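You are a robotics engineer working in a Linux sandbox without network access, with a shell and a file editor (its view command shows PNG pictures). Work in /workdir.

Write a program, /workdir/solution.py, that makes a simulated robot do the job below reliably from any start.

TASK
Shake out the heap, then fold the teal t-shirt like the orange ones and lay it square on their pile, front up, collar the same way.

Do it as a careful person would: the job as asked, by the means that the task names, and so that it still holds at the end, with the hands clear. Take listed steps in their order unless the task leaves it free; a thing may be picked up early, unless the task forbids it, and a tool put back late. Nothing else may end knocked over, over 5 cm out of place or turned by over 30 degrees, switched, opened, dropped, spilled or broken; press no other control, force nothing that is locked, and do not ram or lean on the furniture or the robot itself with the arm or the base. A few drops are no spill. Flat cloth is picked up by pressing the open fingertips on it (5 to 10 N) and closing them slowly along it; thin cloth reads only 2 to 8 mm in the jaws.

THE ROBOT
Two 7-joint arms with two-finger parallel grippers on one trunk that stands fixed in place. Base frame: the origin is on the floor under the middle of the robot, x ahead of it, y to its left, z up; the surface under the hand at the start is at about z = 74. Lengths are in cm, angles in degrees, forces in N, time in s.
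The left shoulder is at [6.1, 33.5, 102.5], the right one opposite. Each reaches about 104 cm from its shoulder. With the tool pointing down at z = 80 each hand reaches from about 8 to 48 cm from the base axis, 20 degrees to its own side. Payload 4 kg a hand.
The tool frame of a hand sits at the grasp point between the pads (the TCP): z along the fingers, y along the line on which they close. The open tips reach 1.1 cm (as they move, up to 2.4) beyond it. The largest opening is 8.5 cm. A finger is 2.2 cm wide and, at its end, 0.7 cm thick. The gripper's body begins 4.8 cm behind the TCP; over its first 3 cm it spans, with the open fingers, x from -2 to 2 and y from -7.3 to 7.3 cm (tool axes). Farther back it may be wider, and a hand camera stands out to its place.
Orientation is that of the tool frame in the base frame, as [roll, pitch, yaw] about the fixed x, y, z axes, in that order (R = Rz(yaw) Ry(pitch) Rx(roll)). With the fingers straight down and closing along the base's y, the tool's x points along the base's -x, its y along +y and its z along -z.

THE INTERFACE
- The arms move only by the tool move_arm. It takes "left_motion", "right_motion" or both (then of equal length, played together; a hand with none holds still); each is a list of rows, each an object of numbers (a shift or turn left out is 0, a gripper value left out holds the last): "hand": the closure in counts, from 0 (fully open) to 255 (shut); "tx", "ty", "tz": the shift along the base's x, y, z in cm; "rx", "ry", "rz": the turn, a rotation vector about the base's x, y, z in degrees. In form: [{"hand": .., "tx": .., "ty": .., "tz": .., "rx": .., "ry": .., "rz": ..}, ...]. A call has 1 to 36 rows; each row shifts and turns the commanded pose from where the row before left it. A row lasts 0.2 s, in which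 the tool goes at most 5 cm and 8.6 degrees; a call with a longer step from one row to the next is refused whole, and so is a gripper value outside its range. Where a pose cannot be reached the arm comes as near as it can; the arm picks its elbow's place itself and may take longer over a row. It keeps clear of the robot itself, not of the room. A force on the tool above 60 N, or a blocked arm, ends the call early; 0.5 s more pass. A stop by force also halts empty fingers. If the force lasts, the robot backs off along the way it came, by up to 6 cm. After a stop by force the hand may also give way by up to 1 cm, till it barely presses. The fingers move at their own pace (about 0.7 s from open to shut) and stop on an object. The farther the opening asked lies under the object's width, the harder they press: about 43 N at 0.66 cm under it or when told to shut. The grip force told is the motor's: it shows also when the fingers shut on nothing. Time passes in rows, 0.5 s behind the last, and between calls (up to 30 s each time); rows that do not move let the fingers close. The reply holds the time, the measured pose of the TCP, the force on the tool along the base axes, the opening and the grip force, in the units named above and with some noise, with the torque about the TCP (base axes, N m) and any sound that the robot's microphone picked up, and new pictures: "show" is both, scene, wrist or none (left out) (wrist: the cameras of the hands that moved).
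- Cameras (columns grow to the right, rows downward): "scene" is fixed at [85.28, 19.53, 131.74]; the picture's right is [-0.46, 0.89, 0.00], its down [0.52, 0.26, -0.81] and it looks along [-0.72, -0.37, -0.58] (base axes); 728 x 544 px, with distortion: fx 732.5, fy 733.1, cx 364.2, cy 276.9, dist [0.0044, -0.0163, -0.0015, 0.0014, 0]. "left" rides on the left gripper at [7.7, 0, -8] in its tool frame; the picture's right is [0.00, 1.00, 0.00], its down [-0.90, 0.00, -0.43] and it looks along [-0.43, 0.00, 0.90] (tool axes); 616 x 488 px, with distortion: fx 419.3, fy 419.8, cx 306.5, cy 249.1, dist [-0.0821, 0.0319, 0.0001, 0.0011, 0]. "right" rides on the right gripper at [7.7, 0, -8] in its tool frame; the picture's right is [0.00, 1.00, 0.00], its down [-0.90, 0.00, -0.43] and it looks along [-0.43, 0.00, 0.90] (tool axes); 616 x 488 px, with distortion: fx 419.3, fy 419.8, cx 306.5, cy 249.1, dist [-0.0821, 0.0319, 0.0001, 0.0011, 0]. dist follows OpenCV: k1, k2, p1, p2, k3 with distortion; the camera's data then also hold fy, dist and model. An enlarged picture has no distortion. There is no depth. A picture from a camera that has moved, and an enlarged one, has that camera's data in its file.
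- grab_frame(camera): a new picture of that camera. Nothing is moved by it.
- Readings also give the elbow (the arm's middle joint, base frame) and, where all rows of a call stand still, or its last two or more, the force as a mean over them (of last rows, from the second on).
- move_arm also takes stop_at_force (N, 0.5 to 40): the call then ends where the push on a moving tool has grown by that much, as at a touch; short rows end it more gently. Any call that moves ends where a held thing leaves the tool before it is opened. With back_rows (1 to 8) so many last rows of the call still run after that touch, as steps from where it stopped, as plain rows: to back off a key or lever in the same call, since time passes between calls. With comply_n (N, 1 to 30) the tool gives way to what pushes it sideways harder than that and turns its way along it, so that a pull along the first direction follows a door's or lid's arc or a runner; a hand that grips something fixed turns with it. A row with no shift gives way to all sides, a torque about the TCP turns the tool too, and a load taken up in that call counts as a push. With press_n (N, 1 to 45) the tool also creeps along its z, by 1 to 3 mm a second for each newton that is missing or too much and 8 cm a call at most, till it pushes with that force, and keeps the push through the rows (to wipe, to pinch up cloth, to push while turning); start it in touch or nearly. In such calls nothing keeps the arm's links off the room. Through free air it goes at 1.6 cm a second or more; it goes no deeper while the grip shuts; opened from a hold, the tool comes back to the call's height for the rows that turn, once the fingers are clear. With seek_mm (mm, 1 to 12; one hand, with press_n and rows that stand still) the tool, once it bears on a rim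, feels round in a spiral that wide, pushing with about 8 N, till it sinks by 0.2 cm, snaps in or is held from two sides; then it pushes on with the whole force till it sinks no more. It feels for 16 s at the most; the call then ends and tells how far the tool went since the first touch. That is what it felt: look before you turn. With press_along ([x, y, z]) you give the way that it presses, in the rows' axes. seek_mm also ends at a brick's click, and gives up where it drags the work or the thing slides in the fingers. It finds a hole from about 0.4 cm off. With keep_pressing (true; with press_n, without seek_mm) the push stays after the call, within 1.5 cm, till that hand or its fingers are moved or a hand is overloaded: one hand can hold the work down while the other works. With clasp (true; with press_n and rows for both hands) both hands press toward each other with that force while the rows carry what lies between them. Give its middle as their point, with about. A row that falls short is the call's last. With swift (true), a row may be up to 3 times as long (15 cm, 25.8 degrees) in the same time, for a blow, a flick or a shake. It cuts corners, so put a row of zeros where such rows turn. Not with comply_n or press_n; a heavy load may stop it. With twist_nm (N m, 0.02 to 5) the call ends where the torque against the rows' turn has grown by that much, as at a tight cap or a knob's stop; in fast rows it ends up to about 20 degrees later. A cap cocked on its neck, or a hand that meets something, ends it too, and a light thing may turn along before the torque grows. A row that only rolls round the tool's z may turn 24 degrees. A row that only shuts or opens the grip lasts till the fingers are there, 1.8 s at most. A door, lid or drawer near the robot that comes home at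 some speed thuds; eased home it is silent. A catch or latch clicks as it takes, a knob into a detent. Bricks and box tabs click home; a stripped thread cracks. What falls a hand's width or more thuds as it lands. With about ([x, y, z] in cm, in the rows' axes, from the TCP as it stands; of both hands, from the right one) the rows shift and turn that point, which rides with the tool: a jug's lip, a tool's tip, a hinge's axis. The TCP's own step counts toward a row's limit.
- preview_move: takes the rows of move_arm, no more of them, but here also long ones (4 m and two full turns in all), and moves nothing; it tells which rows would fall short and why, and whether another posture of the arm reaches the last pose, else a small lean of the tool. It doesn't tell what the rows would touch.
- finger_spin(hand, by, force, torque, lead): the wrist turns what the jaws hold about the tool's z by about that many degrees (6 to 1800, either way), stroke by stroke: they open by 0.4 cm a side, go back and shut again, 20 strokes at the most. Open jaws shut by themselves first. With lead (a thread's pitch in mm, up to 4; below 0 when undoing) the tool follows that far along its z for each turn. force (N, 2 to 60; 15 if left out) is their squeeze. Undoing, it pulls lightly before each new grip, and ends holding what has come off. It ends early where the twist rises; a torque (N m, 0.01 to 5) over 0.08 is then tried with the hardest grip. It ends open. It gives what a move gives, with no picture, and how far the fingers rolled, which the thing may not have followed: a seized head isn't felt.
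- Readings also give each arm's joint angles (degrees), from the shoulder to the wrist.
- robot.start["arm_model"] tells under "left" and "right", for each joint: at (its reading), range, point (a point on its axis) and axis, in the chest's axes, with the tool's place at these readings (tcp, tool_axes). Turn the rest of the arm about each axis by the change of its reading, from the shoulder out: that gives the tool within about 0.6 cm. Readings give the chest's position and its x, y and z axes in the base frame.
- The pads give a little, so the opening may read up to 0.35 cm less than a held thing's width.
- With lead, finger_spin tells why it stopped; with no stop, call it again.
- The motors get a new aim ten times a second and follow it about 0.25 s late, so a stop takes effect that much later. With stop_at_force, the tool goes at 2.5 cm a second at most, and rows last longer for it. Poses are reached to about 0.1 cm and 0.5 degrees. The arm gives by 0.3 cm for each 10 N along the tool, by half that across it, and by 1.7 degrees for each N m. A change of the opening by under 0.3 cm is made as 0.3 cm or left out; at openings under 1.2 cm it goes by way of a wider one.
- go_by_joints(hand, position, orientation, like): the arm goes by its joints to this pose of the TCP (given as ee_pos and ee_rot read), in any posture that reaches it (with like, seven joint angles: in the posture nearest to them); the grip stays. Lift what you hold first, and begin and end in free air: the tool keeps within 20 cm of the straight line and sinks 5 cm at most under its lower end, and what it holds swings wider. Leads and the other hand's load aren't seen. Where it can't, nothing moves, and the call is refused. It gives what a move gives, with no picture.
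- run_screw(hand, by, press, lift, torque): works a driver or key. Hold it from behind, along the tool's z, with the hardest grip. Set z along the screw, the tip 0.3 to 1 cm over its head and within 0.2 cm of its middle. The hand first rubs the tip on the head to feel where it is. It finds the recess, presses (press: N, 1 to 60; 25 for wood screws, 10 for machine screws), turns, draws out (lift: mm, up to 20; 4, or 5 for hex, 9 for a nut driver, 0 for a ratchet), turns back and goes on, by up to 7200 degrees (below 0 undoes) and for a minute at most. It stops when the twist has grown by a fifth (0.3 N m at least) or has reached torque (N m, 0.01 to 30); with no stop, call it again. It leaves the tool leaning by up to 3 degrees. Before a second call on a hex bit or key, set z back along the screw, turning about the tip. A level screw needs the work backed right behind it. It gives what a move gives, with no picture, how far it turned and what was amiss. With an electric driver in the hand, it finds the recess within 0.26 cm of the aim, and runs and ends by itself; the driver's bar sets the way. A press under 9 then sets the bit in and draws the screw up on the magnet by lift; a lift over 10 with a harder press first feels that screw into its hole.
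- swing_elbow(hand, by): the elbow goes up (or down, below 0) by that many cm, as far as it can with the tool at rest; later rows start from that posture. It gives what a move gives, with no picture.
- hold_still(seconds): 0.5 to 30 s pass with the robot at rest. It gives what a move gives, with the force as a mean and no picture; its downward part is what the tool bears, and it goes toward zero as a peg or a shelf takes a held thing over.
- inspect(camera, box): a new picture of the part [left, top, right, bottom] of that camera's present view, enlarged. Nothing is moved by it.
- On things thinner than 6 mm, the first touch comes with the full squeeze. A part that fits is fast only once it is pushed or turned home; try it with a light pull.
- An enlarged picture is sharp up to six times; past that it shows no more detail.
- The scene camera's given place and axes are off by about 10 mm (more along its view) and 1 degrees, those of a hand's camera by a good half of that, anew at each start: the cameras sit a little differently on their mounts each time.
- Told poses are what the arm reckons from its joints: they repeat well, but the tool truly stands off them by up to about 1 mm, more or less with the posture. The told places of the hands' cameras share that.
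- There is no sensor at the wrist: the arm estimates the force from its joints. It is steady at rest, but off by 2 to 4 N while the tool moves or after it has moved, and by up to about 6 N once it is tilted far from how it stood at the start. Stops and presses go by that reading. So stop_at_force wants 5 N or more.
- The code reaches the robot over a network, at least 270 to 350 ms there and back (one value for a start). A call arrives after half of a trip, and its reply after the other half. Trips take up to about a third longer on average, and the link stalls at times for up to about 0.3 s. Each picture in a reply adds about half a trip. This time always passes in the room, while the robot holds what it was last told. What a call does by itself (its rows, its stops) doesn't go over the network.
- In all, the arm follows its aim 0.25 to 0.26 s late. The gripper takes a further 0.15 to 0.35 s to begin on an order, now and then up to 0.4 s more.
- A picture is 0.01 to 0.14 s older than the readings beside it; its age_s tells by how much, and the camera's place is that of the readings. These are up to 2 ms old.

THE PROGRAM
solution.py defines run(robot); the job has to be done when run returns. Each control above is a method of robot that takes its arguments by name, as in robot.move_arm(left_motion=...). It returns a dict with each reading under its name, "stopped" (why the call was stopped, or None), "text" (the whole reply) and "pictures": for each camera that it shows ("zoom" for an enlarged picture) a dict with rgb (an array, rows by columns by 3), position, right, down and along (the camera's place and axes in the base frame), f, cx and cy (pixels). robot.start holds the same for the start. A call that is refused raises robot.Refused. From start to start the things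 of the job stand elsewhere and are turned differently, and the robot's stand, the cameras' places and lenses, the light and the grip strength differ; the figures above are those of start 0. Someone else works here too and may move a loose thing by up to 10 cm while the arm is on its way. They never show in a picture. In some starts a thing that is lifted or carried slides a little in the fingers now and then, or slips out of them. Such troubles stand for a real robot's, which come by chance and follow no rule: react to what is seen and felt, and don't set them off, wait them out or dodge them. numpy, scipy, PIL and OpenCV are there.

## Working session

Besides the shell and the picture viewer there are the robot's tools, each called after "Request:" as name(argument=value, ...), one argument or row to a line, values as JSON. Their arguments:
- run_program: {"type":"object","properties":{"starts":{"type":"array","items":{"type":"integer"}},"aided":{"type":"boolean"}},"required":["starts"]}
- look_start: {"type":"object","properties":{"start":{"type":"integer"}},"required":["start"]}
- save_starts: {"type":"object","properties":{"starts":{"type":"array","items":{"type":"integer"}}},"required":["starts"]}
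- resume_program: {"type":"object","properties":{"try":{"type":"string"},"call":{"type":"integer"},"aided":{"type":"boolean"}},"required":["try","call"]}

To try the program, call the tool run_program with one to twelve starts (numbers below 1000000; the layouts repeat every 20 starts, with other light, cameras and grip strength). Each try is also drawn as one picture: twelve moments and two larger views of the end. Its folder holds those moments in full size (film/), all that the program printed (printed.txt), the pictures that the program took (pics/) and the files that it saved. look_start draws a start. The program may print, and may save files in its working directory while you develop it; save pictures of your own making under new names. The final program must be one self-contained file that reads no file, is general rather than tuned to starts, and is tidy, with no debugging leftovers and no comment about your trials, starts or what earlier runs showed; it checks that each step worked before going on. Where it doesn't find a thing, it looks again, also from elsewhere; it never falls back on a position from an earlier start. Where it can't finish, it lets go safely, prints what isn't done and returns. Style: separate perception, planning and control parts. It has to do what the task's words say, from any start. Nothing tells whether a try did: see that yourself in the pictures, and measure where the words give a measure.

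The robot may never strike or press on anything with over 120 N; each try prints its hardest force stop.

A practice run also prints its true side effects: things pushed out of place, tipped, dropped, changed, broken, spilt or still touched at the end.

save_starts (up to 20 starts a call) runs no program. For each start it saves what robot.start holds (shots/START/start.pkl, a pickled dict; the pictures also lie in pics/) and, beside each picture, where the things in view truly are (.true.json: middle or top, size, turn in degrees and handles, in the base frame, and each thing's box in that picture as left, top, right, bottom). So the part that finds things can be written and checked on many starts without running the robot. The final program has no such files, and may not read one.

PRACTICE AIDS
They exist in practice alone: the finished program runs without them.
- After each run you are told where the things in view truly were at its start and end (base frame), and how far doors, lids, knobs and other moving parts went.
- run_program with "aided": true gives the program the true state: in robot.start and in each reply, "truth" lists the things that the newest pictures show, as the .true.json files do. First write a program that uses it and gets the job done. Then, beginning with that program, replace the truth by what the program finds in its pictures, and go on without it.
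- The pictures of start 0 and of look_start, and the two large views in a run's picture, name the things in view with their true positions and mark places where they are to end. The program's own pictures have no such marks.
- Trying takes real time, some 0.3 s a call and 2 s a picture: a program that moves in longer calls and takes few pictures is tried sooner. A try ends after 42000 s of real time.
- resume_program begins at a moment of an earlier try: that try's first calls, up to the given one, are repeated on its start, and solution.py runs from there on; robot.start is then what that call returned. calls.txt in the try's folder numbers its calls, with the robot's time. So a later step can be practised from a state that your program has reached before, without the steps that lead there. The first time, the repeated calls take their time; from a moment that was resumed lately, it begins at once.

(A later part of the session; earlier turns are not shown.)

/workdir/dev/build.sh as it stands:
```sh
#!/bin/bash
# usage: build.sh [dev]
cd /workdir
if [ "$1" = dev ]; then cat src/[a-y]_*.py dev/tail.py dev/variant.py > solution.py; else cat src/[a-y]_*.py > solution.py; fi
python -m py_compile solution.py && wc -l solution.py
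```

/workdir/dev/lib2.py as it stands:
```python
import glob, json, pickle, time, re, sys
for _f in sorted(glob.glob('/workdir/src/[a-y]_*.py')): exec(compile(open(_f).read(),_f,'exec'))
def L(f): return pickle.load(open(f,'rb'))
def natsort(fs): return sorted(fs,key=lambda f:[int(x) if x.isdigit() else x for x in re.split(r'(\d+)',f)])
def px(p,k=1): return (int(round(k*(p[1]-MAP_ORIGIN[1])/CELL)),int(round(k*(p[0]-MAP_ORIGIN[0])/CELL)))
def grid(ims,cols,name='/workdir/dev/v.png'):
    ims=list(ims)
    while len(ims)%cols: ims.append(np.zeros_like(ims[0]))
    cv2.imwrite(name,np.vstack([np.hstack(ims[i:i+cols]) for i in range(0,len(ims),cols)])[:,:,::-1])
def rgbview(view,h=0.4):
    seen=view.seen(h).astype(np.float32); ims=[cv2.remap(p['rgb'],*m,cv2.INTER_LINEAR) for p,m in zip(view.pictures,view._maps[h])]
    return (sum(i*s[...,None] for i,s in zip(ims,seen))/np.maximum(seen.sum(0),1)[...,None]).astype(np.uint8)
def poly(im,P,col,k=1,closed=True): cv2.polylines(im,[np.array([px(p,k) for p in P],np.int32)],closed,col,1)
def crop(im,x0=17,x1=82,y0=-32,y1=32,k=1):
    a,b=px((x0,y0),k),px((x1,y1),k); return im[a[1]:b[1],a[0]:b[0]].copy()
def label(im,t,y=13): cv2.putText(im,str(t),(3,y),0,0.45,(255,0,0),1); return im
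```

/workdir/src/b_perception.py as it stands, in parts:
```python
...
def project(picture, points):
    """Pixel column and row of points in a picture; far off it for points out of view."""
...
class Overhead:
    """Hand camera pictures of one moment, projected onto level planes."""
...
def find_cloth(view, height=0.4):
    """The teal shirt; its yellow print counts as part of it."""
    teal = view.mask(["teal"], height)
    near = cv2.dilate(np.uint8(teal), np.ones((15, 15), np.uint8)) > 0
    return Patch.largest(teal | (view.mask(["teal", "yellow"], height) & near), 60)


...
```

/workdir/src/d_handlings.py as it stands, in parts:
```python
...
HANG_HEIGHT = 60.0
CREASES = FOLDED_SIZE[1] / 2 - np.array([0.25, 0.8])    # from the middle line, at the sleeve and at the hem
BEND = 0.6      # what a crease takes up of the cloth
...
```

View /workdir/dev/v.png

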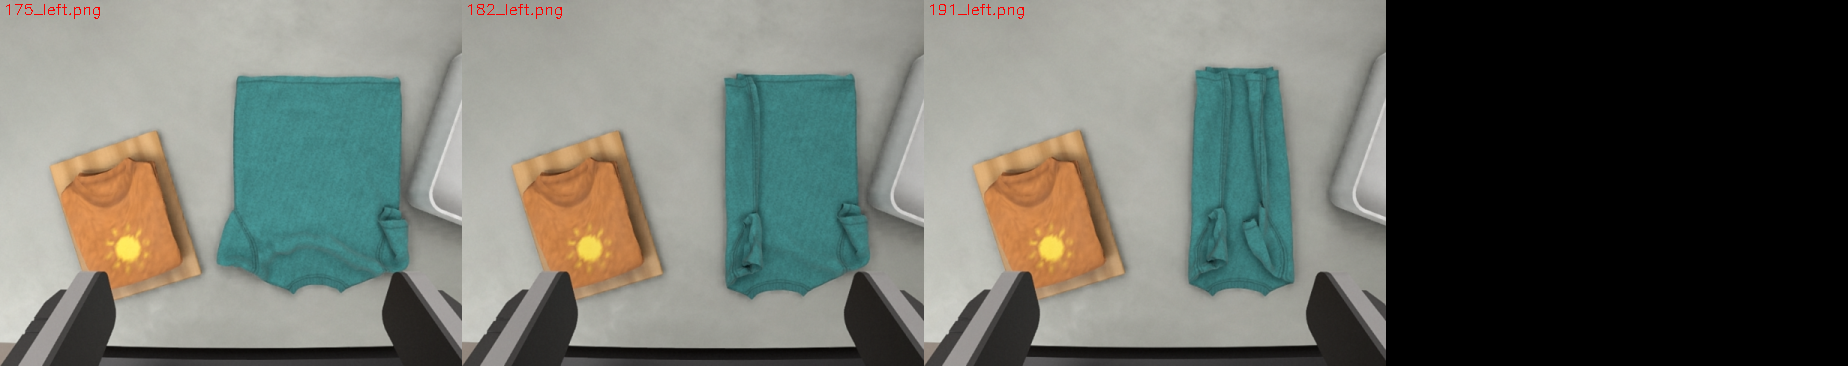

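```bash
cd /workdir && sed -i 's/np.array(\[0.25, 0.8\])/np.array([0.25, 0.45])/' src/d_handlings.py && grep -n "CREASES =" src/d_handlings.py && dev/build.sh && cat dev/allflow.sh && timeout 550 dev/allflow.sh "0 3" | tail -30; dev/build.sh dev
```

```text
23:CREASES = FOLDED_SIZE[1] / 2 - np.array([0.25, 0.45])    # from the middle line, at the sleeve and at the hem
1493 solution.py
#!/bin/bash
# usage: allflow.sh "variants"
for s in $(seq 0 19); do for v in $1; do echo "$s $v"; done; done | OMP_NUM_THREADS=1 xargs -P 2 -L 1 sh -c 'python /workdir/dev/flow.py $0 $1 2>&1 | grep "SUMMARY\|SHORT\|Error\|Not done\|too long" | cut -c1-170 | awk "/SHORT/{n++; if(n>1) next} {print}"'
SUMMARY 5 3 ['out', 'stretch', 'open@99 A12', 'open@1', 'flank', 'flank', 'half', 'pile']
SUMMARY 5 0 ['out', 'stretch', 'open@100', 'open@1', 'flank', 'flank', 'half', 'pile']
SUMMARY 6 0 ['out', 'stretch', 'open@97', 'open@20', 'flank', 'flank', 'half', 'pile']
SUMMARY 6 3 ['out', 'stretch', 'open@98', 'open@18', 'flank', 'flank', 'half', 'pile']
SUMMARY 7 0 ['out', 'stretch', 'open@99', 'open@-0', 'flank', 'flank', 'half', 'pile']
SUMMARY 7 3 ['out', 'stretch', 'open@99 A12', 'open@-3', 'flank', 'flank', 'half', 'pile']
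SUMMARY 8 0 ['out', 'stretch', 'open@87 A12', 'open@-2', 'flank', 'flank', 'half', 'pile']
SUMMARY 8 3 ['out', 'stretch', 'open@91 A11', 'open@-1', 'flank', 'flank', 'half', 'pile']
SUMMARY 9 3 ['out', 'stretch', 'open@100 A12', 'open@-3', 'flank', 'flank', 'half', 'pile']
SUMMARY 9 0 ['out', 'stretch', 'open@100', 'open@-2', 'flank', 'flank', 'half', 'pile']
SUMMARY 10 3 ['out', 'stretch', 'open@88 A11', 'open@-2', 'flank', 'flank', 'half', 'pile']
SUMMARY 10 0 ['out', 'stretch', 'open@89', 'open@1', 'flank', 'flank', 'half', 'pile']
SUMMARY 11 0 ['out', 'stretch', 'open@91 A13', 'open@2', 'flank', 'flank', 'half', 'pile']
SUMMARY 11 3 ['out', 'stretch', 'open@88 A10', 'open@3', 'flank', 'flank', 'half', 'pile']
SUMMARY 12 0 ['out', 'stretch', 'open@98', 'open@13', 'flank', 'flank A12', 'half', 'pile']
SUMMARY 12 3 ['out', 'stretch', 'open@98 A13', 'open@14', 'flank', 'flank A12', 'half', 'pile']
SUMMARY 13 3 ['out', 'stretch', 'open@99 A13', 'open@18', 'flank', 'flank', 'half', 'pile']
SUMMARY 13 0 ['out', 'stretch', 'open@99', 'open@20 A12', 'flank', 'flank', 'half', 'pile']
SUMMARY 14 0 ['out', 'stretch', 'open@91 A12', 'open@8', 'flank', 'flank', 'half', 'pile']
SUMMARY 14 3 ['out', 'stretch', 'open@90 A11', 'open@10', 'flank', 'flank', 'half', 'pile']
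SUMMARY 15 0 ['out', 'stretch', 'open@92 A11', 'open@21', 'flank', 'flank', 'half', 'pile']
SUMMARY 15 3 ['out', 'stretch', 'open@88 A10', 'open@23', 'flank', 'flank', 'half', 'pile']
SUMMARY 16 0 ['out', 'stretch', 'open@99', 'open@15', 'flank', 'flank', 'half', 'pile']
SUMMARY 16 3 ['out', 'stretch', 'open@100', 'open@16', 'flank', 'flank', 'half', 'pile']
SUMMARY 17 0 ['out', 'stretch', 'open@92 A12', 'open@11', 'flank', 'flank A12', 'half', 'pile']
SUMMARY 17 3 ['out', 'stretch', 'open@89 A11', 'open@9', 'flank', 'flank', 'half', 'pile']
SUMMARY 18 0 ['out', 'stretch', 'open@100', 'open@-4', 'flank', 'flank', 'half', 'pile']
SUMMARY 18 3 ['out', 'stretch', 'open@101 A11', 'open@-3', 'flank', 'flank', 'half', 'pile']
SUMMARY 19 0 ['out', 'stretch', 'open@93 A11', 'open@3', 'flank', 'flank', 'half', 'pile']
SUMMARY 19 3 ['out', 'stretch', 'open@91 A10', 'open@0', 'flank', 'flank', 'half', 'pile']
1566 solution.py
```

Request:
run_program(
  starts=[202,203,204,205,207,213,218,201],
  aided=true,
)

```text
start 202: the program ran to its end; ended at 325 s after 99 calls; force stops 0; side effects: none; picture: runs/031_start202/film.png
truly, at the start (base frame, cm): teal t-shirt middle [53.8, -4.1, 77.2], its own corners (two of the hem, then the upper outer ends) [[45.9, -4.5, 74.1], [53.1, -3.7, 74.1], [58.7, -13.9, 74.1], [48.3, 3.6, 74.1]], the middle of its top edge [62.2, -6.3, 74.5], 21% lying open; folded orange t-shirt middle [51.0, 30.9, 78.0], turned -97.0 degrees; laundry tub middle [67.3, -38.4, 78.2], turned -91.0 degrees; folded orange t-shirt middle [51.6, 31.4, 75.9], turned -99.0 degrees; laundry board middle [51.5, 31.3, 74.4], turned -98.0 degrees
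truly, at the end (base frame, cm): teal t-shirt middle [49.7, 31.2, 80.3], its own corners (two of the hem, then the upper outer ends) [[59.6, 36.4, 80.1], [58.2, 25.8, 80.5], [49.9, 32.0, 80.4], [54.8, 32.7, 80.5]], the middle of its top edge [60.7, 28.8, 79.2], 29% lying open; folded orange t-shirt middle [50.9, 30.9, 78.0], turned -97.0 degrees; folded orange t-shirt middle [51.6, 31.4, 75.9], turned -99.0 degrees; laundry board middle [51.5, 31.3, 74.4], turned -98.0 degrees

start 203: the program ran to its end; ended at 416 s after 127 calls; force stops 0; side effects: none; picture: runs/031_start203/film.png
truly, at the start (base frame, cm): teal t-shirt middle [48.8, -4.1, 77.2], its own corners (two of the hem, then the upper outer ends) [[40.9, -4.5, 74.1], [48.1, -3.7, 74.1], [53.7, -13.9, 74.1], [43.3, 3.6, 74.1]], the middle of its top edge [57.2, -6.3, 74.5], 21% lying open; folded orange t-shirt middle [41.2, 30.6, 78.0], turned -93.0 degrees; folded orange t-shirt middle [41.8, 31.2, 75.9], turned -96.0 degrees; laundry board middle [41.8, 31.0, 74.4], turned -95.0 degrees; laundry tub middle [66.2, -37.6, 78.2], turned -68.0 degrees
truly, at the end (base frame, cm): teal t-shirt middle [39.7, 31.5, 80.3], its own corners (two of the hem, then the upper outer ends) [[48.7, 35.5, 79.8], [47.5, 28.6, 80.7], [43.7, 26.5, 80.0], [40.8, 35.8, 80.0]], the middle of its top edge [51.7, 31.6, 79.2], 28% lying open; folded orange t-shirt middle [41.2, 30.6, 78.0], turned -93.0 degrees; folded orange t-shirt middle [41.8, 31.2, 75.9], turned -96.0 degrees; laundry board middle [41.8, 31.0, 74.4], turned -95.0 degrees

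start 204: the program ran to its end; ended at 713 s after 219 calls; force stops 0; side effects: none; picture: runs/031_start204/film.png
truly, at the start (base frame, cm): teal t-shirt middle [48.5, -1.3, 77.4], its own corners (two of the hem, then the upper outer ends) [[47.8, -5.7, 74.1], [45.8, -0.7, 74.2], [47.6, 10.3, 74.1], [54.3, -5.3, 74.1]], the middle of its top edge [48.6, 1.6, 79.7], 18% lying open; laundry tub middle [65.4, -33.8, 78.2], turned -100.0 degrees; folded orange t-shirt middle [45.9, 36.0, 78.0], turned -115.0 degrees; folded orange t-shirt middle [46.7, 36.3, 75.9], turned -117.0 degrees; laundry board middle [46.6, 36.2, 74.4], turned -116.0 degrees
truly, at the end (base frame, cm): teal t-shirt middle [44.5, 36.6, 80.5], its own corners (two of the hem, then the upper outer ends) [[53.6, 37.6, 80.3], [50.9, 29.7, 80.4], [46.3, 33.9, 80.0], [48.6, 40.3, 80.0]], the middle of its top edge [54.1, 31.8, 79.6], 27% lying open; folded orange t-shirt middle [45.9, 35.9, 78.0], turned -115.0 degrees; folded orange t-shirt middle [46.7, 36.3, 75.9], turned -117.0 degrees; laundry board middle [46.6, 36.2, 74.4], turned -116.0 degrees

start 205: the program ran to its end; ended at 468 s after 141 calls; force stops 0; side effects: none; picture: runs/031_start205/film.png
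truly, at the start (base frame, cm): teal t-shirt middle [43.2, -0.9, 77.2], its own corners (two of the hem, then the upper outer ends) [[51.1, -0.5, 74.1], [43.9, -1.3, 74.1], [38.3, 8.9, 74.1], [48.7, -8.6, 74.1]], the middle of its top edge [34.8, 1.3, 74.5], 21% lying open; folded orange t-shirt middle [41.7, 37.3, 78.0], turned -71.0 degrees; folded orange t-shirt middle [42.1, 38.1, 75.9], turned -74.0 degrees; laundry board middle [42.1, 37.9, 74.4], turned -72.0 degrees; laundry tub middle [62.4, -35.2, 78.2], turned -78.0 degrees
truly, at the end (base frame, cm): teal t-shirt middle [40.4, 37.3, 80.4], its own corners (two of the hem, then the upper outer ends) [[47.8, 42.2, 80.4], [50.3, 36.8, 80.3], [43.8, 40.8, 80.3], [43.4, 35.5, 81.0]], the middle of its top edge [51.2, 38.7, 79.3], 28% lying open; folded orange t-shirt middle [41.7, 37.3, 78.0], turned -71.0 degrees; folded orange t-shirt middle [42.0, 38.1, 75.9], turned -74.0 degrees; laundry board middle [42.1, 37.9, 74.4], turned -72.0 degrees

start 207: the program ran to its end; ended at 408 s after 126 calls; force stops 0; side effects: none; picture: runs/031_start207/film.png
truly, at the start (base frame, cm): teal t-shirt middle [43.8, 0.9, 77.2], its own corners (two of the hem, then the upper outer ends) [[35.9, 0.5, 74.1], [43.1, 1.3, 74.1], [48.7, -8.9, 74.1], [38.3, 8.6, 74.1]], the middle of its top edge [52.2, -1.3, 74.5], 21% lying open; laundry tub middle [61.2, -33.3, 78.2], turned -96.0 degrees; folded orange t-shirt middle [36.0, 37.2, 78.0], turned -83.0 degrees; folded orange t-shirt middle [36.5, 37.9, 75.9], turned -85.0 degrees; laundry board middle [36.5, 37.7, 74.4], turned -84.0 degrees
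truly, at the end (base frame, cm): teal t-shirt middle [35.2, 37.1, 80.4], its own corners (two of the hem, then the upper outer ends) [[40.7, 40.8, 80.0], [43.6, 34.1, 80.1], [41.3, 38.8, 79.4], [41.2, 40.0, 81.0]], the middle of its top edge [47.4, 38.3, 79.1], 30% lying open; folded orange t-shirt middle [36.0, 37.2, 78.0], turned -83.0 degrees; folded orange t-shirt middle [36.5, 37.9, 75.9], turned -85.0 degrees; laundry board middle [36.5, 37.7, 74.4], turned -84.0 degrees
truly, parts that move: window handle turns from 0 (shut) to 90 (open) degrees: 0 at the start, 0 to 0 on the way, 0 at the end

start 213: the program ran to its end; ended at 319 s after 100 calls; force stops 0; side effects: none; picture: runs/031_start213/film.png
truly, at the start (base frame, cm): teal t-shirt middle [43.5, 1.3, 77.4], its own corners (two of the hem, then the upper outer ends) [[44.2, 5.7, 74.1], [46.2, 0.7, 74.2], [44.5, -10.2, 74.1], [37.7, 5.3, 74.1]], the middle of its top edge [43.4, -1.6, 79.7], 19% lying open; laundry tub middle [58.5, -33.6, 78.2], turned -77.0 degrees; folded orange t-shirt middle [41.3, 36.7, 78.0], turned -85.0 degrees; folded orange t-shirt middle [41.8, 37.3, 75.9], turned -87.0 degrees; laundry board middle [41.8, 37.2, 74.4], turned -86.0 degrees
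truly, at the end (base frame, cm): teal t-shirt middle [39.1, 36.4, 80.3], its own corners (two of the hem, then the upper outer ends) [[48.3, 44.8, 79.5], [48.2, 35.6, 80.5], [44.6, 35.3, 80.4], [40.2, 39.5, 79.8]], the middle of its top edge [50.3, 37.8, 79.2], 27% lying open; folded orange t-shirt middle [41.2, 36.6, 78.0], turned -85.0 degrees; folded orange t-shirt middle [41.8, 37.3, 75.9], turned -87.0 degrees; laundry board middle [41.8, 37.2, 74.4], turned -86.0 degrees

start 218: the program ran to its end; ended at 388 s after 118 calls; force stops 0; side effects: none; picture: runs/031_start218/film.png
truly, at the start (base frame, cm): teal t-shirt middle [43.5, -1.3, 77.4], its own corners (two of the hem, then the upper outer ends) [[42.8, -5.7, 74.1], [40.8, -0.7, 74.2], [42.5, 10.3, 74.1], [49.3, -5.2, 74.1]], the middle of its top edge [43.6, 1.6, 79.7], 18% lying open; folded orange t-shirt middle [43.7, 36.0, 78.0], turned -71.0 degrees; folded orange t-shirt middle [44.0, 36.8, 75.9], turned -74.0 degrees; laundry tub middle [58.6, -31.9, 78.2], turned -111.0 degrees; laundry board middle [44.1, 36.6, 74.4], turned -73.0 degrees
truly, at the end (base frame, cm): teal t-shirt middle [41.2, 35.7, 80.3], its own corners (two of the hem, then the upper outer ends) [[46.3, 43.6, 79.5], [48.1, 35.4, 80.6], [48.1, 32.7, 80.6], [42.5, 39.2, 79.9]], the middle of its top edge [52.3, 39.9, 79.2], 29% lying open; folded orange t-shirt middle [43.7, 36.0, 78.0], turned -71.0 degrees; folded orange t-shirt middle [44.0, 36.8, 75.9], turned -74.0 degrees; laundry board middle [44.1, 36.6, 74.4], turned -73.0 degrees

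start 201: the program ran to its end; ended at 624 s after 190 calls; force stops 0; side effects: none; picture: runs/031_start201/film.png
truly, at the start (base frame, cm): teal t-shirt middle [43.5, 1.3, 77.4], its own corners (two of the hem, then the upper outer ends) [[44.2, 5.7, 74.1], [46.2, 0.7, 74.2], [44.5, -10.2, 74.1], [37.7, 5.3, 74.1]], the middle of its top edge [43.4, -1.6, 79.7], 19% lying open; laundry tub middle [56.7, -35.9, 78.2], turned -88.0 degrees; folded orange t-shirt middle [36.2, 37.2, 78.0], turned -85.0 degrees; folded orange t-shirt middle [36.7, 37.8, 75.9], turned -88.0 degrees; laundry board middle [36.7, 37.7, 74.4], turned -87.0 degrees
truly, at the end (base frame, cm): teal t-shirt middle [35.1, 37.3, 80.4], its own corners (two of the hem, then the upper outer ends) [[44.5, 42.6, 79.9], [44.9, 33.8, 79.5], [35.9, 34.4, 79.8], [37.4, 41.8, 80.0]], the middle of its top edge [46.6, 39.0, 79.2], 28% lying open; folded orange t-shirt middle [36.1, 37.3, 78.0], turned -85.0 degrees; folded orange t-shirt middle [36.7, 37.9, 75.9], turned -88.0 degrees; laundry board middle [36.7, 37.7, 74.4], turned -87.0 degrees
```

```bash
cd /workdir; cat dev/sumry.sh; for s in 202 203 204 205 207 213 218 201; do echo "== $s"; grep -h "^STEP\|FINAL\|strip\|packet\|: a pinch\|: the pinch\|Not done\|left the tool" runs/031_start$s/printed.txt | cut -c1-170 | sed 's/^STEP //' | awk '/True$|False$/{printf "%s ", $1 ($2=="False"?"!":""); next}{print ""; print}' | grep -v '^$'; done
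```

```text
#!/bin/bash
# usage: sumry.sh RUN starts...
r=$1; shift
for s in "$@"; do echo "== $s"; grep -v '^ *$' /workdir/runs/${r}_start$s/printed.txt | grep -v "^   t=" | sed -e 's/^LOOK \([0-9]*\) t \([0-9.]*\) active \([0-9]*\).*lies_open.: \([0-9.]*\).*/#\1 t\2 o\4/' -e 's/^LOOK \([0-9]*\) t \([0-9.]*\).*/#\1 t\2/' -e 's/^DO \([a-z ]*\) {.*/DO \1/' -e 's/^STEP [a-z_]* True/ok/' -e 's/^   preview refuses.*/x/' | tr '\n' ' ' | sed 's/ #/\n#/g' | cut -c1-250; echo; done
== 202
hangs stretches open_lays open_lays open_lays first_flank_folds second_flank_folds 
   strip [31.9 -3.5] -1.3 len 43.5 off -0.7 hem -0.6 [20.  19.8 19.4 19.  19.  18.8 18.6 18.4 18.1 17.4 16.8]
half_folds 
   packet [43.3 -3. ] 178.8 [21.1 20.2] fill 0.92
carries 
FINAL True turn 2.4 size [22.3 19.9] over [-0.4  0.7 -0.1  0.3] fill 0.92 out 0.5
FINAL True turn 1.8 size [22.1 19.9] over [-0.6  0.7 -0.2  0.4] fill 0.93 out 0.5
== 203
hangs stretches open_lays open_lays! hangs stretches open_lays open_lays open_lays first_flank_folds second_flank_folds 
   strip [ 28. -10.] 8.5 len 43.3 off -0.4 hem -0.3 [18.9 18.2 17.6 17.8 18.3 18.2 18.  17.6 17.  16.3 16.1]
half_folds 
   packet [39.4 -9.2] -173.0 [21.4 19.3] fill 0.91
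carries 
FINAL True turn 4.4 size [22.9 18.7] over [-0.   1.   0.5 -1.1] fill 0.91 out 0.8
FINAL True turn 2.7 size [22.8 18.4] over [-0.   1.   0.5 -1.2] fill 0.93 out 0.6
== 204
hangs stretches open_lays! hangs stretches open_lays open_lays first_flank_folds second_flank_folds 
   strip [27.4 -4.8] 4.8 len 42.9 off -0.1 hem 0.3 [17.7 17.3 17.4 17.1 17.2 17.2 17.1 16.7 16.5 16.2 16.6]
half_folds 
   packet [38.5 -4.1] -175.5 [20.8 18. ] fill 0.93
carries 
FINAL False turn -2.6 size [21.2 18.6] over [-2.  -0.4  0.6  0.1] fill 0.91 out 0.7
hangs stretches open_lays! hangs stretches open_lays open_lays open_lays open_lays first_flank_folds second_flank_folds 
   strip [27.1 -3.2] 3.5 len 43.4 off -0.4 hem 0.1 [18.1 18.1 17.7 17.4 17.8 17.5 17.4 17.1 16.7 16.2 16. ]
half_folds 
   packet [38.1 -1.9] -174.1 [21.  18.7] fill 0.94
carries 
FINAL True turn 3.7 size [22.1 18.6] over [-0.8 -0.2  0.6 -0.1] fill 0.91 out 0.6
FINAL True turn 3.5 size [22.1 18.5] over [-0.8 -0.2  0.6 -0.1] fill 0.91 out 0.7
== 205
hangs stretches open_lays! hangs stretches open_lays! hangs stretches open_lays open_lays open_lays open_lays first_flank_folds second_flank_folds 
   strip [29.2 -2.6] 0.1 len 43.4 off -0.6 hem -0.2 [19.2 19.  18.6 18.2 17.9 17.6 17.3 16.8 16.6 15.8 15.4]
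half_folds 
   packet [40.5 -2.9] -178.9 [21.1 19.4] fill 0.93
carries 
FINAL True turn -8.0 size [22.3 19.2] over [-0.4  0.6  0.   0.4] fill 0.89 out 0.7
FINAL True turn -6.1 size [22.2 19.2] over [-0.5  0.6 -0.   0.5] fill 0.90 out 0.6
== 207
hangs stretches open_lays open_lays! hangs stretches open_lays open_lays open_lays first_flank_folds second_flank_folds 
   strip [27.9  0.2] -2.2 len 43.3 off -1.0 hem 0.5 [19.8 19.1 18.6 18.3 18.3 18.1 17.8 17.5 17.3 16.9 16.6]
half_folds 
   packet [38.7  0.7] -180.0 [21.8 21. ] fill 0.87
carries 
FINAL True turn 3.5 size [23.9 20.1] over [0.8 0.6 0.8 0.7] fill 0.90 out 0.7
FINAL True turn 3.5 size [23.8 20. ] over [0.8 0.5 0.8 0.7] fill 0.90 out 0.8
== 213
hangs stretches open_lays! hangs stretches open_lays first_flank_folds second_flank_folds 
   strip [33.8 -5. ] 19.4 len 43.0 off 0.7 hem 0.0 [18.9 18.5 18.1 18.  18.1 18.  18.1 17.9 17.4 16.9 16.5]
half_folds 
   packet [44.8 -0.5] -158.9 [20.7 19.2] fill 0.92
carries 
FINAL True turn 0.3 size [21.6 19.5] over [-1.9  0.7  0.6  0. ] fill 0.90 out 1.1
FINAL True turn 0.8 size [21.7 19.4] over [-1.9  0.7  0.7  0. ] fill 0.90 out 0.9
== 218
hangs stretches open_lays! hangs stretches open_lays! hangs stretches open_lays first_flank_folds second_flank_folds 
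   strip [26.8 -0. ] -3.1 len 43.2 off -0.5 hem 0.0 [18.7 18.8 18.6 18.5 18.5 18.3 18.4 18.1 17.9 17.4 16.4]
half_folds 
   packet [38.  -0.4] -180.0 [21.6 19.2] fill 0.94
carries 
FINAL True turn 4.1 size [23.  19.2] over [-0.9  1.2  1.1 -0. ] fill 0.91 out 0.6
FINAL True turn 3.9 size [23.1 19. ] over [-0.9  1.1  1.1 -0. ] fill 0.91 out 0.6
== 201
hangs stretches open_lays open_lays first_flank_folds second_flank_folds 
   strip [27.7  2. ] -8.3 len 43.5 off -0.2 hem -0.2 [17.4 17.2 17.  17.1 17.3 17.5 17.8 17.9 17.8 17.5 17.3]
half_folds 
   packet [39. -0.] 173.2 [21.8 18.4] fill 0.93
carries 
FINAL False turn -2.8 size [23.2 19.6] over [0.6 0.2 0.  0.6] fill 0.89 out 1.4
hangs 
stretch: a pinch caught nothing
stretches open_lays! hangs stretches open_lays open_lays first_flank_folds second_flank_folds 
   strip [26.9  2.5] -8.3 len 43.6 off 0.1 hem -0.1 [17.7 17.7 17.4 17.4 18.  18.4 18.3 18.4 17.8 17.2 17.2]
fold in half: a pinch caught nothing
   strip [28.2  1.4] -7.3 len 42.4 off 0.1 hem 0.3 [17.7 17.7 17.5 17.6 18.2 18.3 18.5 18.4 17.9 17.3 16.8]
half_folds 
   packet [39.  -0.2] 177.4 [21.2 18.4] fill 0.94
carries 
FINAL True turn 2.2 size [22.6 18.6] over [-0.1  0.2 -0.2 -0.3] fill 0.91 out 0.6
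FINAL True turn 2.3 size [22.6 18.6] over [-0.   0.3 -0.2 -0.3] fill 0.91 out 0.6
```

```bash
cd /workdir && cat > dev/finals.py <<'EOF'
"""usage: finals.py RUN starts...   last left-wrist picture of each try, cropped round the pile"""
import sys,glob,cv2,numpy as np,re
ims=[]
for s in sys.argv[2:]:
    fs=sorted(glob.glob(f'/workdir/runs/{sys.argv[1]}_start{s}/pics/*_left.png'),key=lambda f:int(f.split('/')[-1].split('_')[0]))
    im=cv2.imread(fs[-1])[150:440,160:450]
    ims.append(cv2.putText(cv2.resize(im,None,fx=1.5,fy=1.5,interpolation=cv2.INTER_CUBIC),s,(3,18),0,0.7,(0,0,255),2))
while len(ims)%4: ims.append(ims[0]*0)
cv2.imwrite('/workdir/dev/v.png',np.vstack([np.hstack(ims[i:i+4]) for i in range(0,len(ims),4)]))
EOF
python dev/finals.py 031 202 203 204 205 207 213 218 201
```

```text
(no output)
```

View /workdir/dev/v.png

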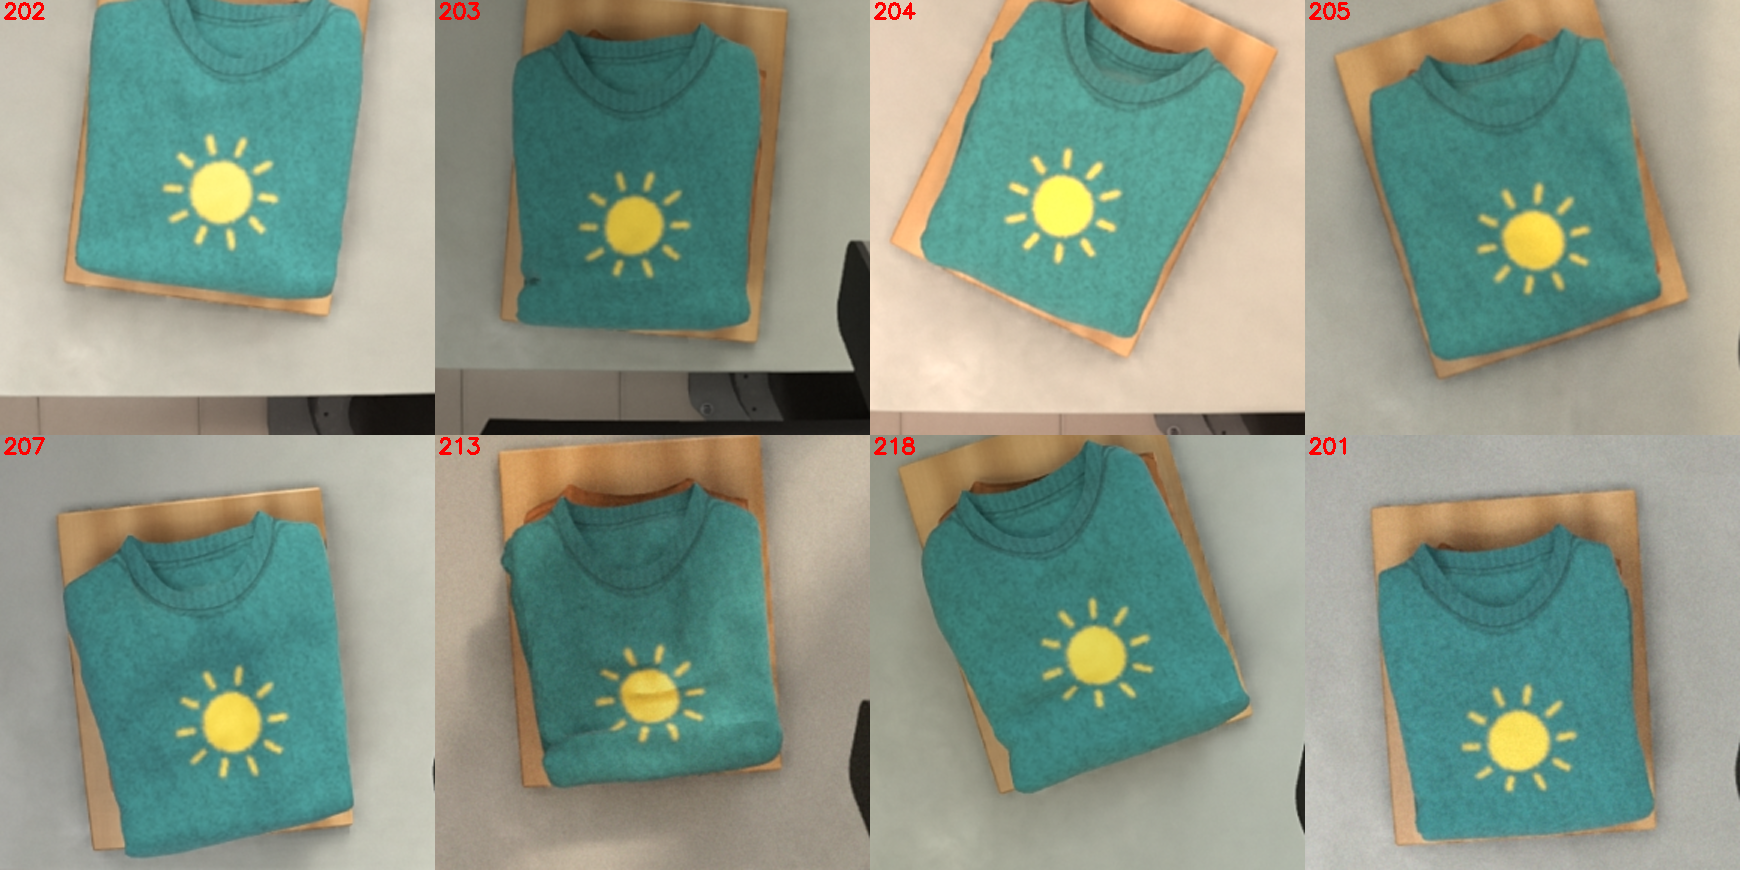

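```bash
cd /workdir && for s in 202 203 204 205 207 213 218 201; do echo "== $s"; grep -h "^LOOK" runs/031_start$s/printed.txt | tail -2 | cut -c1-260; done; grep -A12 "DO carry" runs/031_start213/printed.txt | cut -c1-280; ls runs/031_start213/pics | grep png | tail -22 | tr '\n' ' '
```

```text
== 202
LOOK 13 t 314.7 active 208 {'centre': [49.7, 31.3, 80.4], 'corners': [[38.9, 22.9, 80.2], [59.7, 20.9, 80.6], [60.6, 39.8, 80.2], [41.1, 41.3, 80.9]], 'top_z': 82.5, 'own_corners': [[59.5, 36.4, 80.1], [58.2, 25.7, 80.5], [50.1, 31.9, 80.7], [54.7, 32.7, 80.6]
LOOK 14 t 324.9 active 208 {'centre': [49.7, 31.2, 80.3], 'corners': [[38.9, 22.9, 80.1], [59.8, 21.0, 80.7], [60.6, 39.6, 80.5], [41.2, 41.3, 80.9]], 'top_z': 82.3, 'own_corners': [[59.6, 36.4, 80.1], [58.2, 25.8, 80.5], [49.9, 32.0, 80.4], [54.8, 32.7, 80.5]
== 203
LOOK 16 t 405.8 active 285 {'centre': [39.7, 31.5, 80.4], 'corners': [[30.4, 40.8, 80.6], [30.3, 22.8, 80.7], [51.2, 22.6, 79.6], [50.5, 40.6, 79.3]], 'top_z': 82.3, 'own_corners': [[48.7, 35.5, 79.8], [47.4, 28.6, 80.8], [43.7, 26.5, 80.0], [40.8, 35.7, 79.9]
LOOK 17 t 415.4 active 285 {'centre': [39.7, 31.5, 80.3], 'corners': [[30.4, 40.8, 80.6], [30.4, 22.7, 80.8], [51.2, 22.7, 79.6], [50.5, 40.5, 79.2]], 'top_z': 82.3, 'own_corners': [[48.7, 35.5, 79.8], [47.5, 28.6, 80.7], [43.7, 26.5, 80.0], [40.8, 35.8, 80.0]
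== 204
LOOK 28 t 702.4 active 515 {'centre': [44.5, 36.7, 80.5], 'corners': [[32.5, 32.2, 80.4], [51.1, 24.0, 80.2], [57.6, 40.2, 79.7], [38.5, 48.0, 80.4]], 'top_z': 82.9, 'own_corners': [[53.6, 37.7, 80.4], [50.6, 30.0, 80.3], [46.4, 33.9, 80.1], [48.6, 40.1, 80.0]
LOOK 29 t 712.3 active 515 {'centre': [44.5, 36.6, 80.5], 'corners': [[32.5, 32.2, 80.3], [51.1, 24.0, 80.2], [57.6, 40.0, 79.6], [38.6, 47.9, 80.5]], 'top_z': 82.7, 'own_corners': [[53.6, 37.6, 80.3], [50.9, 29.7, 80.4], [46.3, 33.9, 80.0], [48.6, 40.3, 80.0]
== 205
LOOK 18 t 457.4 active 339 {'centre': [40.4, 37.3, 80.5], 'corners': [[29.1, 43.3, 81.1], [33.6, 26.9, 81.5], [52.7, 30.9, 80.2], [48.7, 48.5, 80.0]], 'top_z': 82.5, 'own_corners': [[47.7, 42.2, 80.5], [50.3, 36.9, 80.3], [43.8, 40.8, 80.5], [43.5, 35.4, 81.3]
LOOK 19 t 467.2 active 339 {'centre': [40.4, 37.3, 80.4], 'corners': [[29.1, 43.3, 81.1], [33.6, 26.8, 81.5], [52.8, 30.8, 80.2], [48.8, 48.4, 80.1]], 'top_z': 82.3, 'own_corners': [[47.8, 42.2, 80.4], [50.3, 36.8, 80.3], [43.8, 40.8, 80.3], [43.4, 35.5, 81.0]
== 207
LOOK 16 t 398.2 active 280 {'centre': [35.2, 37.1, 80.5], 'corners': [[23.5, 43.6, 81.0], [27.1, 26.5, 80.1], [48.7, 29.5, 79.4], [43.5, 48.6, 79.4]], 'top_z': 82.7, 'own_corners': [[40.5, 40.6, 80.0], [43.6, 34.2, 80.1], [41.2, 38.7, 79.4], [41.1, 40.0, 81.1]
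LOOK 17 t 408.0 active 280 {'centre': [35.2, 37.1, 80.4], 'corners': [[23.5, 43.6, 81.1], [27.1, 26.5, 80.1], [48.6, 29.5, 79.4], [43.6, 48.4, 79.6]], 'top_z': 82.6, 'own_corners': [[40.7, 40.8, 80.0], [43.6, 34.1, 80.1], [41.3, 38.8, 79.4], [41.2, 40.0, 81.0]
== 213
LOOK 13 t 308.7 active 204 {'centre': [39.1, 36.4, 80.4], 'corners': [[29.2, 44.0, 81.1], [31.0, 26.8, 80.4], [49.2, 28.0, 80.3], [47.3, 47.4, 80.1]], 'top_z': 82.8, 'own_corners': [[48.3, 44.8, 79.5], [48.1, 35.5, 80.6], [44.2, 35.2, 80.8], [40.2, 39.5, 79.6]
LOOK 14 t 318.4 active 204 {'centre': [39.1, 36.4, 80.3], 'corners': [[29.2, 44.0, 81.0], [31.1, 26.8, 80.4], [49.2, 28.2, 80.5], [47.3, 47.4, 80.1]], 'top_z': 82.6, 'own_corners': [[48.3, 44.8, 79.5], [48.2, 35.6, 80.5], [44.6, 35.3, 80.4], [40.2, 39.5, 79.8]
== 218
LOOK 15 t 377.5 active 265 {'centre': [41.2, 35.8, 80.4], 'corners': [[29.5, 40.6, 81.3], [35.3, 23.6, 80.1], [55.1, 33.4, 79.7], [48.4, 48.0, 79.1]], 'top_z': 82.6, 'own_corners': [[46.3, 43.6, 79.6], [48.0, 35.4, 80.8], [48.0, 32.7, 80.7], [42.7, 39.4, 80.0]
LOOK 16 t 387.5 active 265 {'centre': [41.2, 35.7, 80.3], 'corners': [[29.5, 40.6, 81.3], [35.3, 23.6, 80.1], [55.1, 33.4, 79.7], [47.6, 48.2, 78.6]], 'top_z': 82.2, 'own_corners': [[46.3, 43.6, 79.5], [48.1, 35.4, 80.6], [48.1, 32.7, 80.6], [42.5, 39.2, 79.9]
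== 201
LOOK 26 t 614.1 active 442 {'centre': [35.1, 37.3, 80.4], 'corners': [[24.7, 44.5, 80.1], [26.5, 27.2, 80.4], [46.7, 30.2, 79.9], [44.8, 47.8, 80.3]], 'top_z': 82.4, 'own_corners': [[44.5, 42.6, 80.0], [44.9, 33.9, 79.5], [35.8, 34.5, 79.8], [37.5, 41.5, 80.0]
LOOK 27 t 623.7 active 442 {'centre': [35.1, 37.3, 80.4], 'corners': [[24.7, 44.5, 80.0], [26.6, 27.2, 80.5], [46.8, 30.2, 79.9], [44.9, 47.8, 80.3]], 'top_z': 82.1, 'own_corners': [[44.5, 42.6, 79.9], [44.9, 33.8, 79.5], [35.9, 34.4, 79.8], [37.4, 41.8, 80.0]
DO carry to the pile {'right': ([55.1, -4.9, 76.2, 111.1, -7.2, 18.7], [34.9, 28.2, 83.0, 96.0, -2.1, 19.9]), 'left': ([50.2, 9.1, 76.3, 111.1, 0.0, 0.0], [33.8, 43.0, 83.1, 96.0, 0.0, 0.0])}
   t=283.4 real=1879 n=26 {} None | l [50.2, 9.1, 77.7] F[-0.6, -1.3, 0.6] w4.83 g0.1 q7=-134.0 el[32, 18, 132] | r [55.0, -4.9, 77.5] F[-3.7, -1.5, 2.8] w4.83 g0.8 q7=91.2 el[40, -30, 127] |
   t=287.4 real=1962 n=3 {'press_n': 8.0} None | r [55.0, -4.6, 77.2] F[-1.7, -1.1, 8.6] w0.72 g29.7 q7=91.2 el[40, -30, 127] | l [50.2, 8.9, 77.2] F[-0.1, -0.6, 9.8] w0.91 g39.7 q7=-133.6 el[32, 18, 132] |
   t=291.0 real=2036 n=13 {'show': 'scene'} None | l [54.2, 45.3, 104.2] F[0.5, -1.8, -1.4] w0.87 g39.7 q7=-78.6 el[25, 36, 140] | r [54.8, 30.0, 103.8] F[-2.6, 1.1, 2.9] w0.72 g28.7 q7=47.6 el[32, -11, 127] |
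   t=294.0 real=2104 n=10 {'show': 'scene'} None | l [34.0, 43.0, 83.3] F[2.9, -1.5, 3.0] w0.87 g39.8 q7=-68.3 el[20, 37, 142] | r [35.0, 28.2, 83.2] F[-2.0, 1.4, 1.5] w0.72 g29.3 q7=34.9 el[27, -8, 129] |
   t=296.2 real=2157 n=1 {} None | r [34.9, 28.1, 83.0] F[-2.3, -0.4, 3.1] w3.0 g0.0 q7=35.0 el[27, -8, 129] | l [34.0, 43.0, 83.2] F[0.2, -1.4, 0.3] w2.96 g0.0 q7=-69.1 el[20, 37, 142] |
   t=298.3 real=2183 n=6 {} None | l [30.2, 42.6, 95.0] F[0.3, -1.0, -1.3] w2.96 g0.0 q7=-73.3 el[7, 34, 144] | r [31.4, 27.9, 94.9] F[-1.5, -1.6, 2.0] w3.0 g0.0 q7=30.6 el[23, -11, 134] |
STEP carries True
   t=302.2 real=2187 n=15 {'show': 'wrist'} None | l [47.1, 15.0, 126.0] F[1.4, 0.9, -0.3] w8.51 g0.1 q7=-32.1 el[10, 32, 144] | r [47.0, -14.9, 126.0] F[0.2, 3.3, 1.5] w8.51 g0.1 q7=-30.0 el[9, -31, 144] |
LOOK 12 t 302.2 active 204 {'centre': [39.1, 36.4, 80.4], 'corners': [[29.2, 44.0, 81.1], [31.0, 26.8, 80.4], [49.2, 28.0, 80.3], [47.3, 47.4, 80.1]], 'top_z': 82.8, 'own_corners': [[48.3, 44.8, 79.5], [48.1, 35.5, 80.6], [44.2, 35.2, 80.8], [40.2, 39.5, 79.6]], 'lies_open': 0.27
   t=308.7 real=2192 n=7 {'show': 'wrist'} None | l [40.9, 36.6, 117.0] F[0.9, -0.5, -0.3] w8.51 g0.1 q7=3.1 el[-3, 36, 143] | r [47.0, -15.0, 126.0] F[-1.4, 1.5, 2.8] w8.51 g0.1 q7=-31.5 el[9, -32, 144] |
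LOOK 13 t 308.7 active 204 {'centre': [39.1, 36.4, 80.4], 'corners': [[29.2, 44.0, 81.1], [31.0, 26.8, 80.4], [49.2, 28.0, 80.3], [47.3, 47.4, 80.1]], 'top_z': 82.8, 'own_corners': [[48.3, 44.8, 79.5], [48.1, 35.5, 80.6], [44.2, 35.2, 80.8], [40.2, 39.5, 79.6]], 'lies_open': 0.27
FINAL True turn 0.3 size [21.6 19.5] over [-1.9  0.7  0.6  0. ] fill 0.90 out 1.1
073_scene.png 076_left.png 076_right.png 082_scene.png 085_left.png 085_right.png 090_scene.png 093_left.png 093_right.png 098_scene.png 101_left.png 101_right.png 104_left.png 104_right.png 109_scene.png 110_scene.png 113_left.png 113_right.png 116_left.png 116_right.png 121_left.png 121_right.png 
```

```bash
cd /workdir && cat dev/t_zoom.py; cat > dev/t_top3.py <<'EOF'
"""usage: t_top3.py RUN_start:look:height ...  rectified, enlarged views round the cloth"""
exec(open('/workdir/dev/lib2.py').read())
ims=[]
for a in sys.argv[1:]:
    r,n,h=a.split(':'); d=L(f'/workdir/runs/{r}/look{int(n):02d}.pkl'); v=Overhead(d['pictures']); c=find_cloth(v,float(h)).centre
    P=np.dstack([c[0]-(np.indices((440,440))[0]-220)*0.07,c[1]-(np.indices((440,440))[1]-220)*0.07,np.full((440,440),74+float(h))])
    p=d['pictures'][0]; im=cv2.remap(p['rgb'],*project(p,P),cv2.INTER_CUBIC)
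    ims.append(label(im,a))
grid(ims,4)
EOF
python dev/t_top3.py 031_start213:9:0.7 031_start213:10:1.5 031_start213:13:6.8 031_start213:14:6.8 031_start218:11:0.7 031_start218:12:1.5 031_start218:15:6.8 031_start218:16:6.8 031_start203:12:0.7 031_start203:13:1.5 031_start203:16:6.8 031_start203:17:6.8
```

```text
"""usage: t_zoom.py RUN start:look ... : raw wrist picture cropped round the teal shirt"""
exec(open('/workdir/dev/lib2.py').read())
ims=[]; S=int(__import__('os').environ.get('S',380)); COLS=int(__import__('os').environ.get('C',4))
for a in sys.argv[2:]:
    s,n=a.split(':'); d=L(f'/workdir/runs/{sys.argv[1]}_start{s}/look{int(n):02d}.pkl'); p=d['pictures'][0]
    m=cv2.morphologyEx(np.uint8(Overhead._classify(p)['teal']),cv2.MORPH_OPEN,np.ones((5,5),np.uint8)); ys,xs=np.nonzero(m); c=((xs.min()+xs.max())/2,(ys.min()+ys.max())/2); r=int(max(np.ptp(xs),np.ptp(ys))+30)
    im=cv2.resize(cv2.getRectSubPix(p['rgb'],(r,r),c),(S,S),interpolation=cv2.INTER_CUBIC)
    t=[t for t in d['truth'] or [] if 'teal' in t['name']]
    ims.append(label(im,f"{a} top {t[0]['top_z'] if t else ''}"))
grid(ims,COLS)
```

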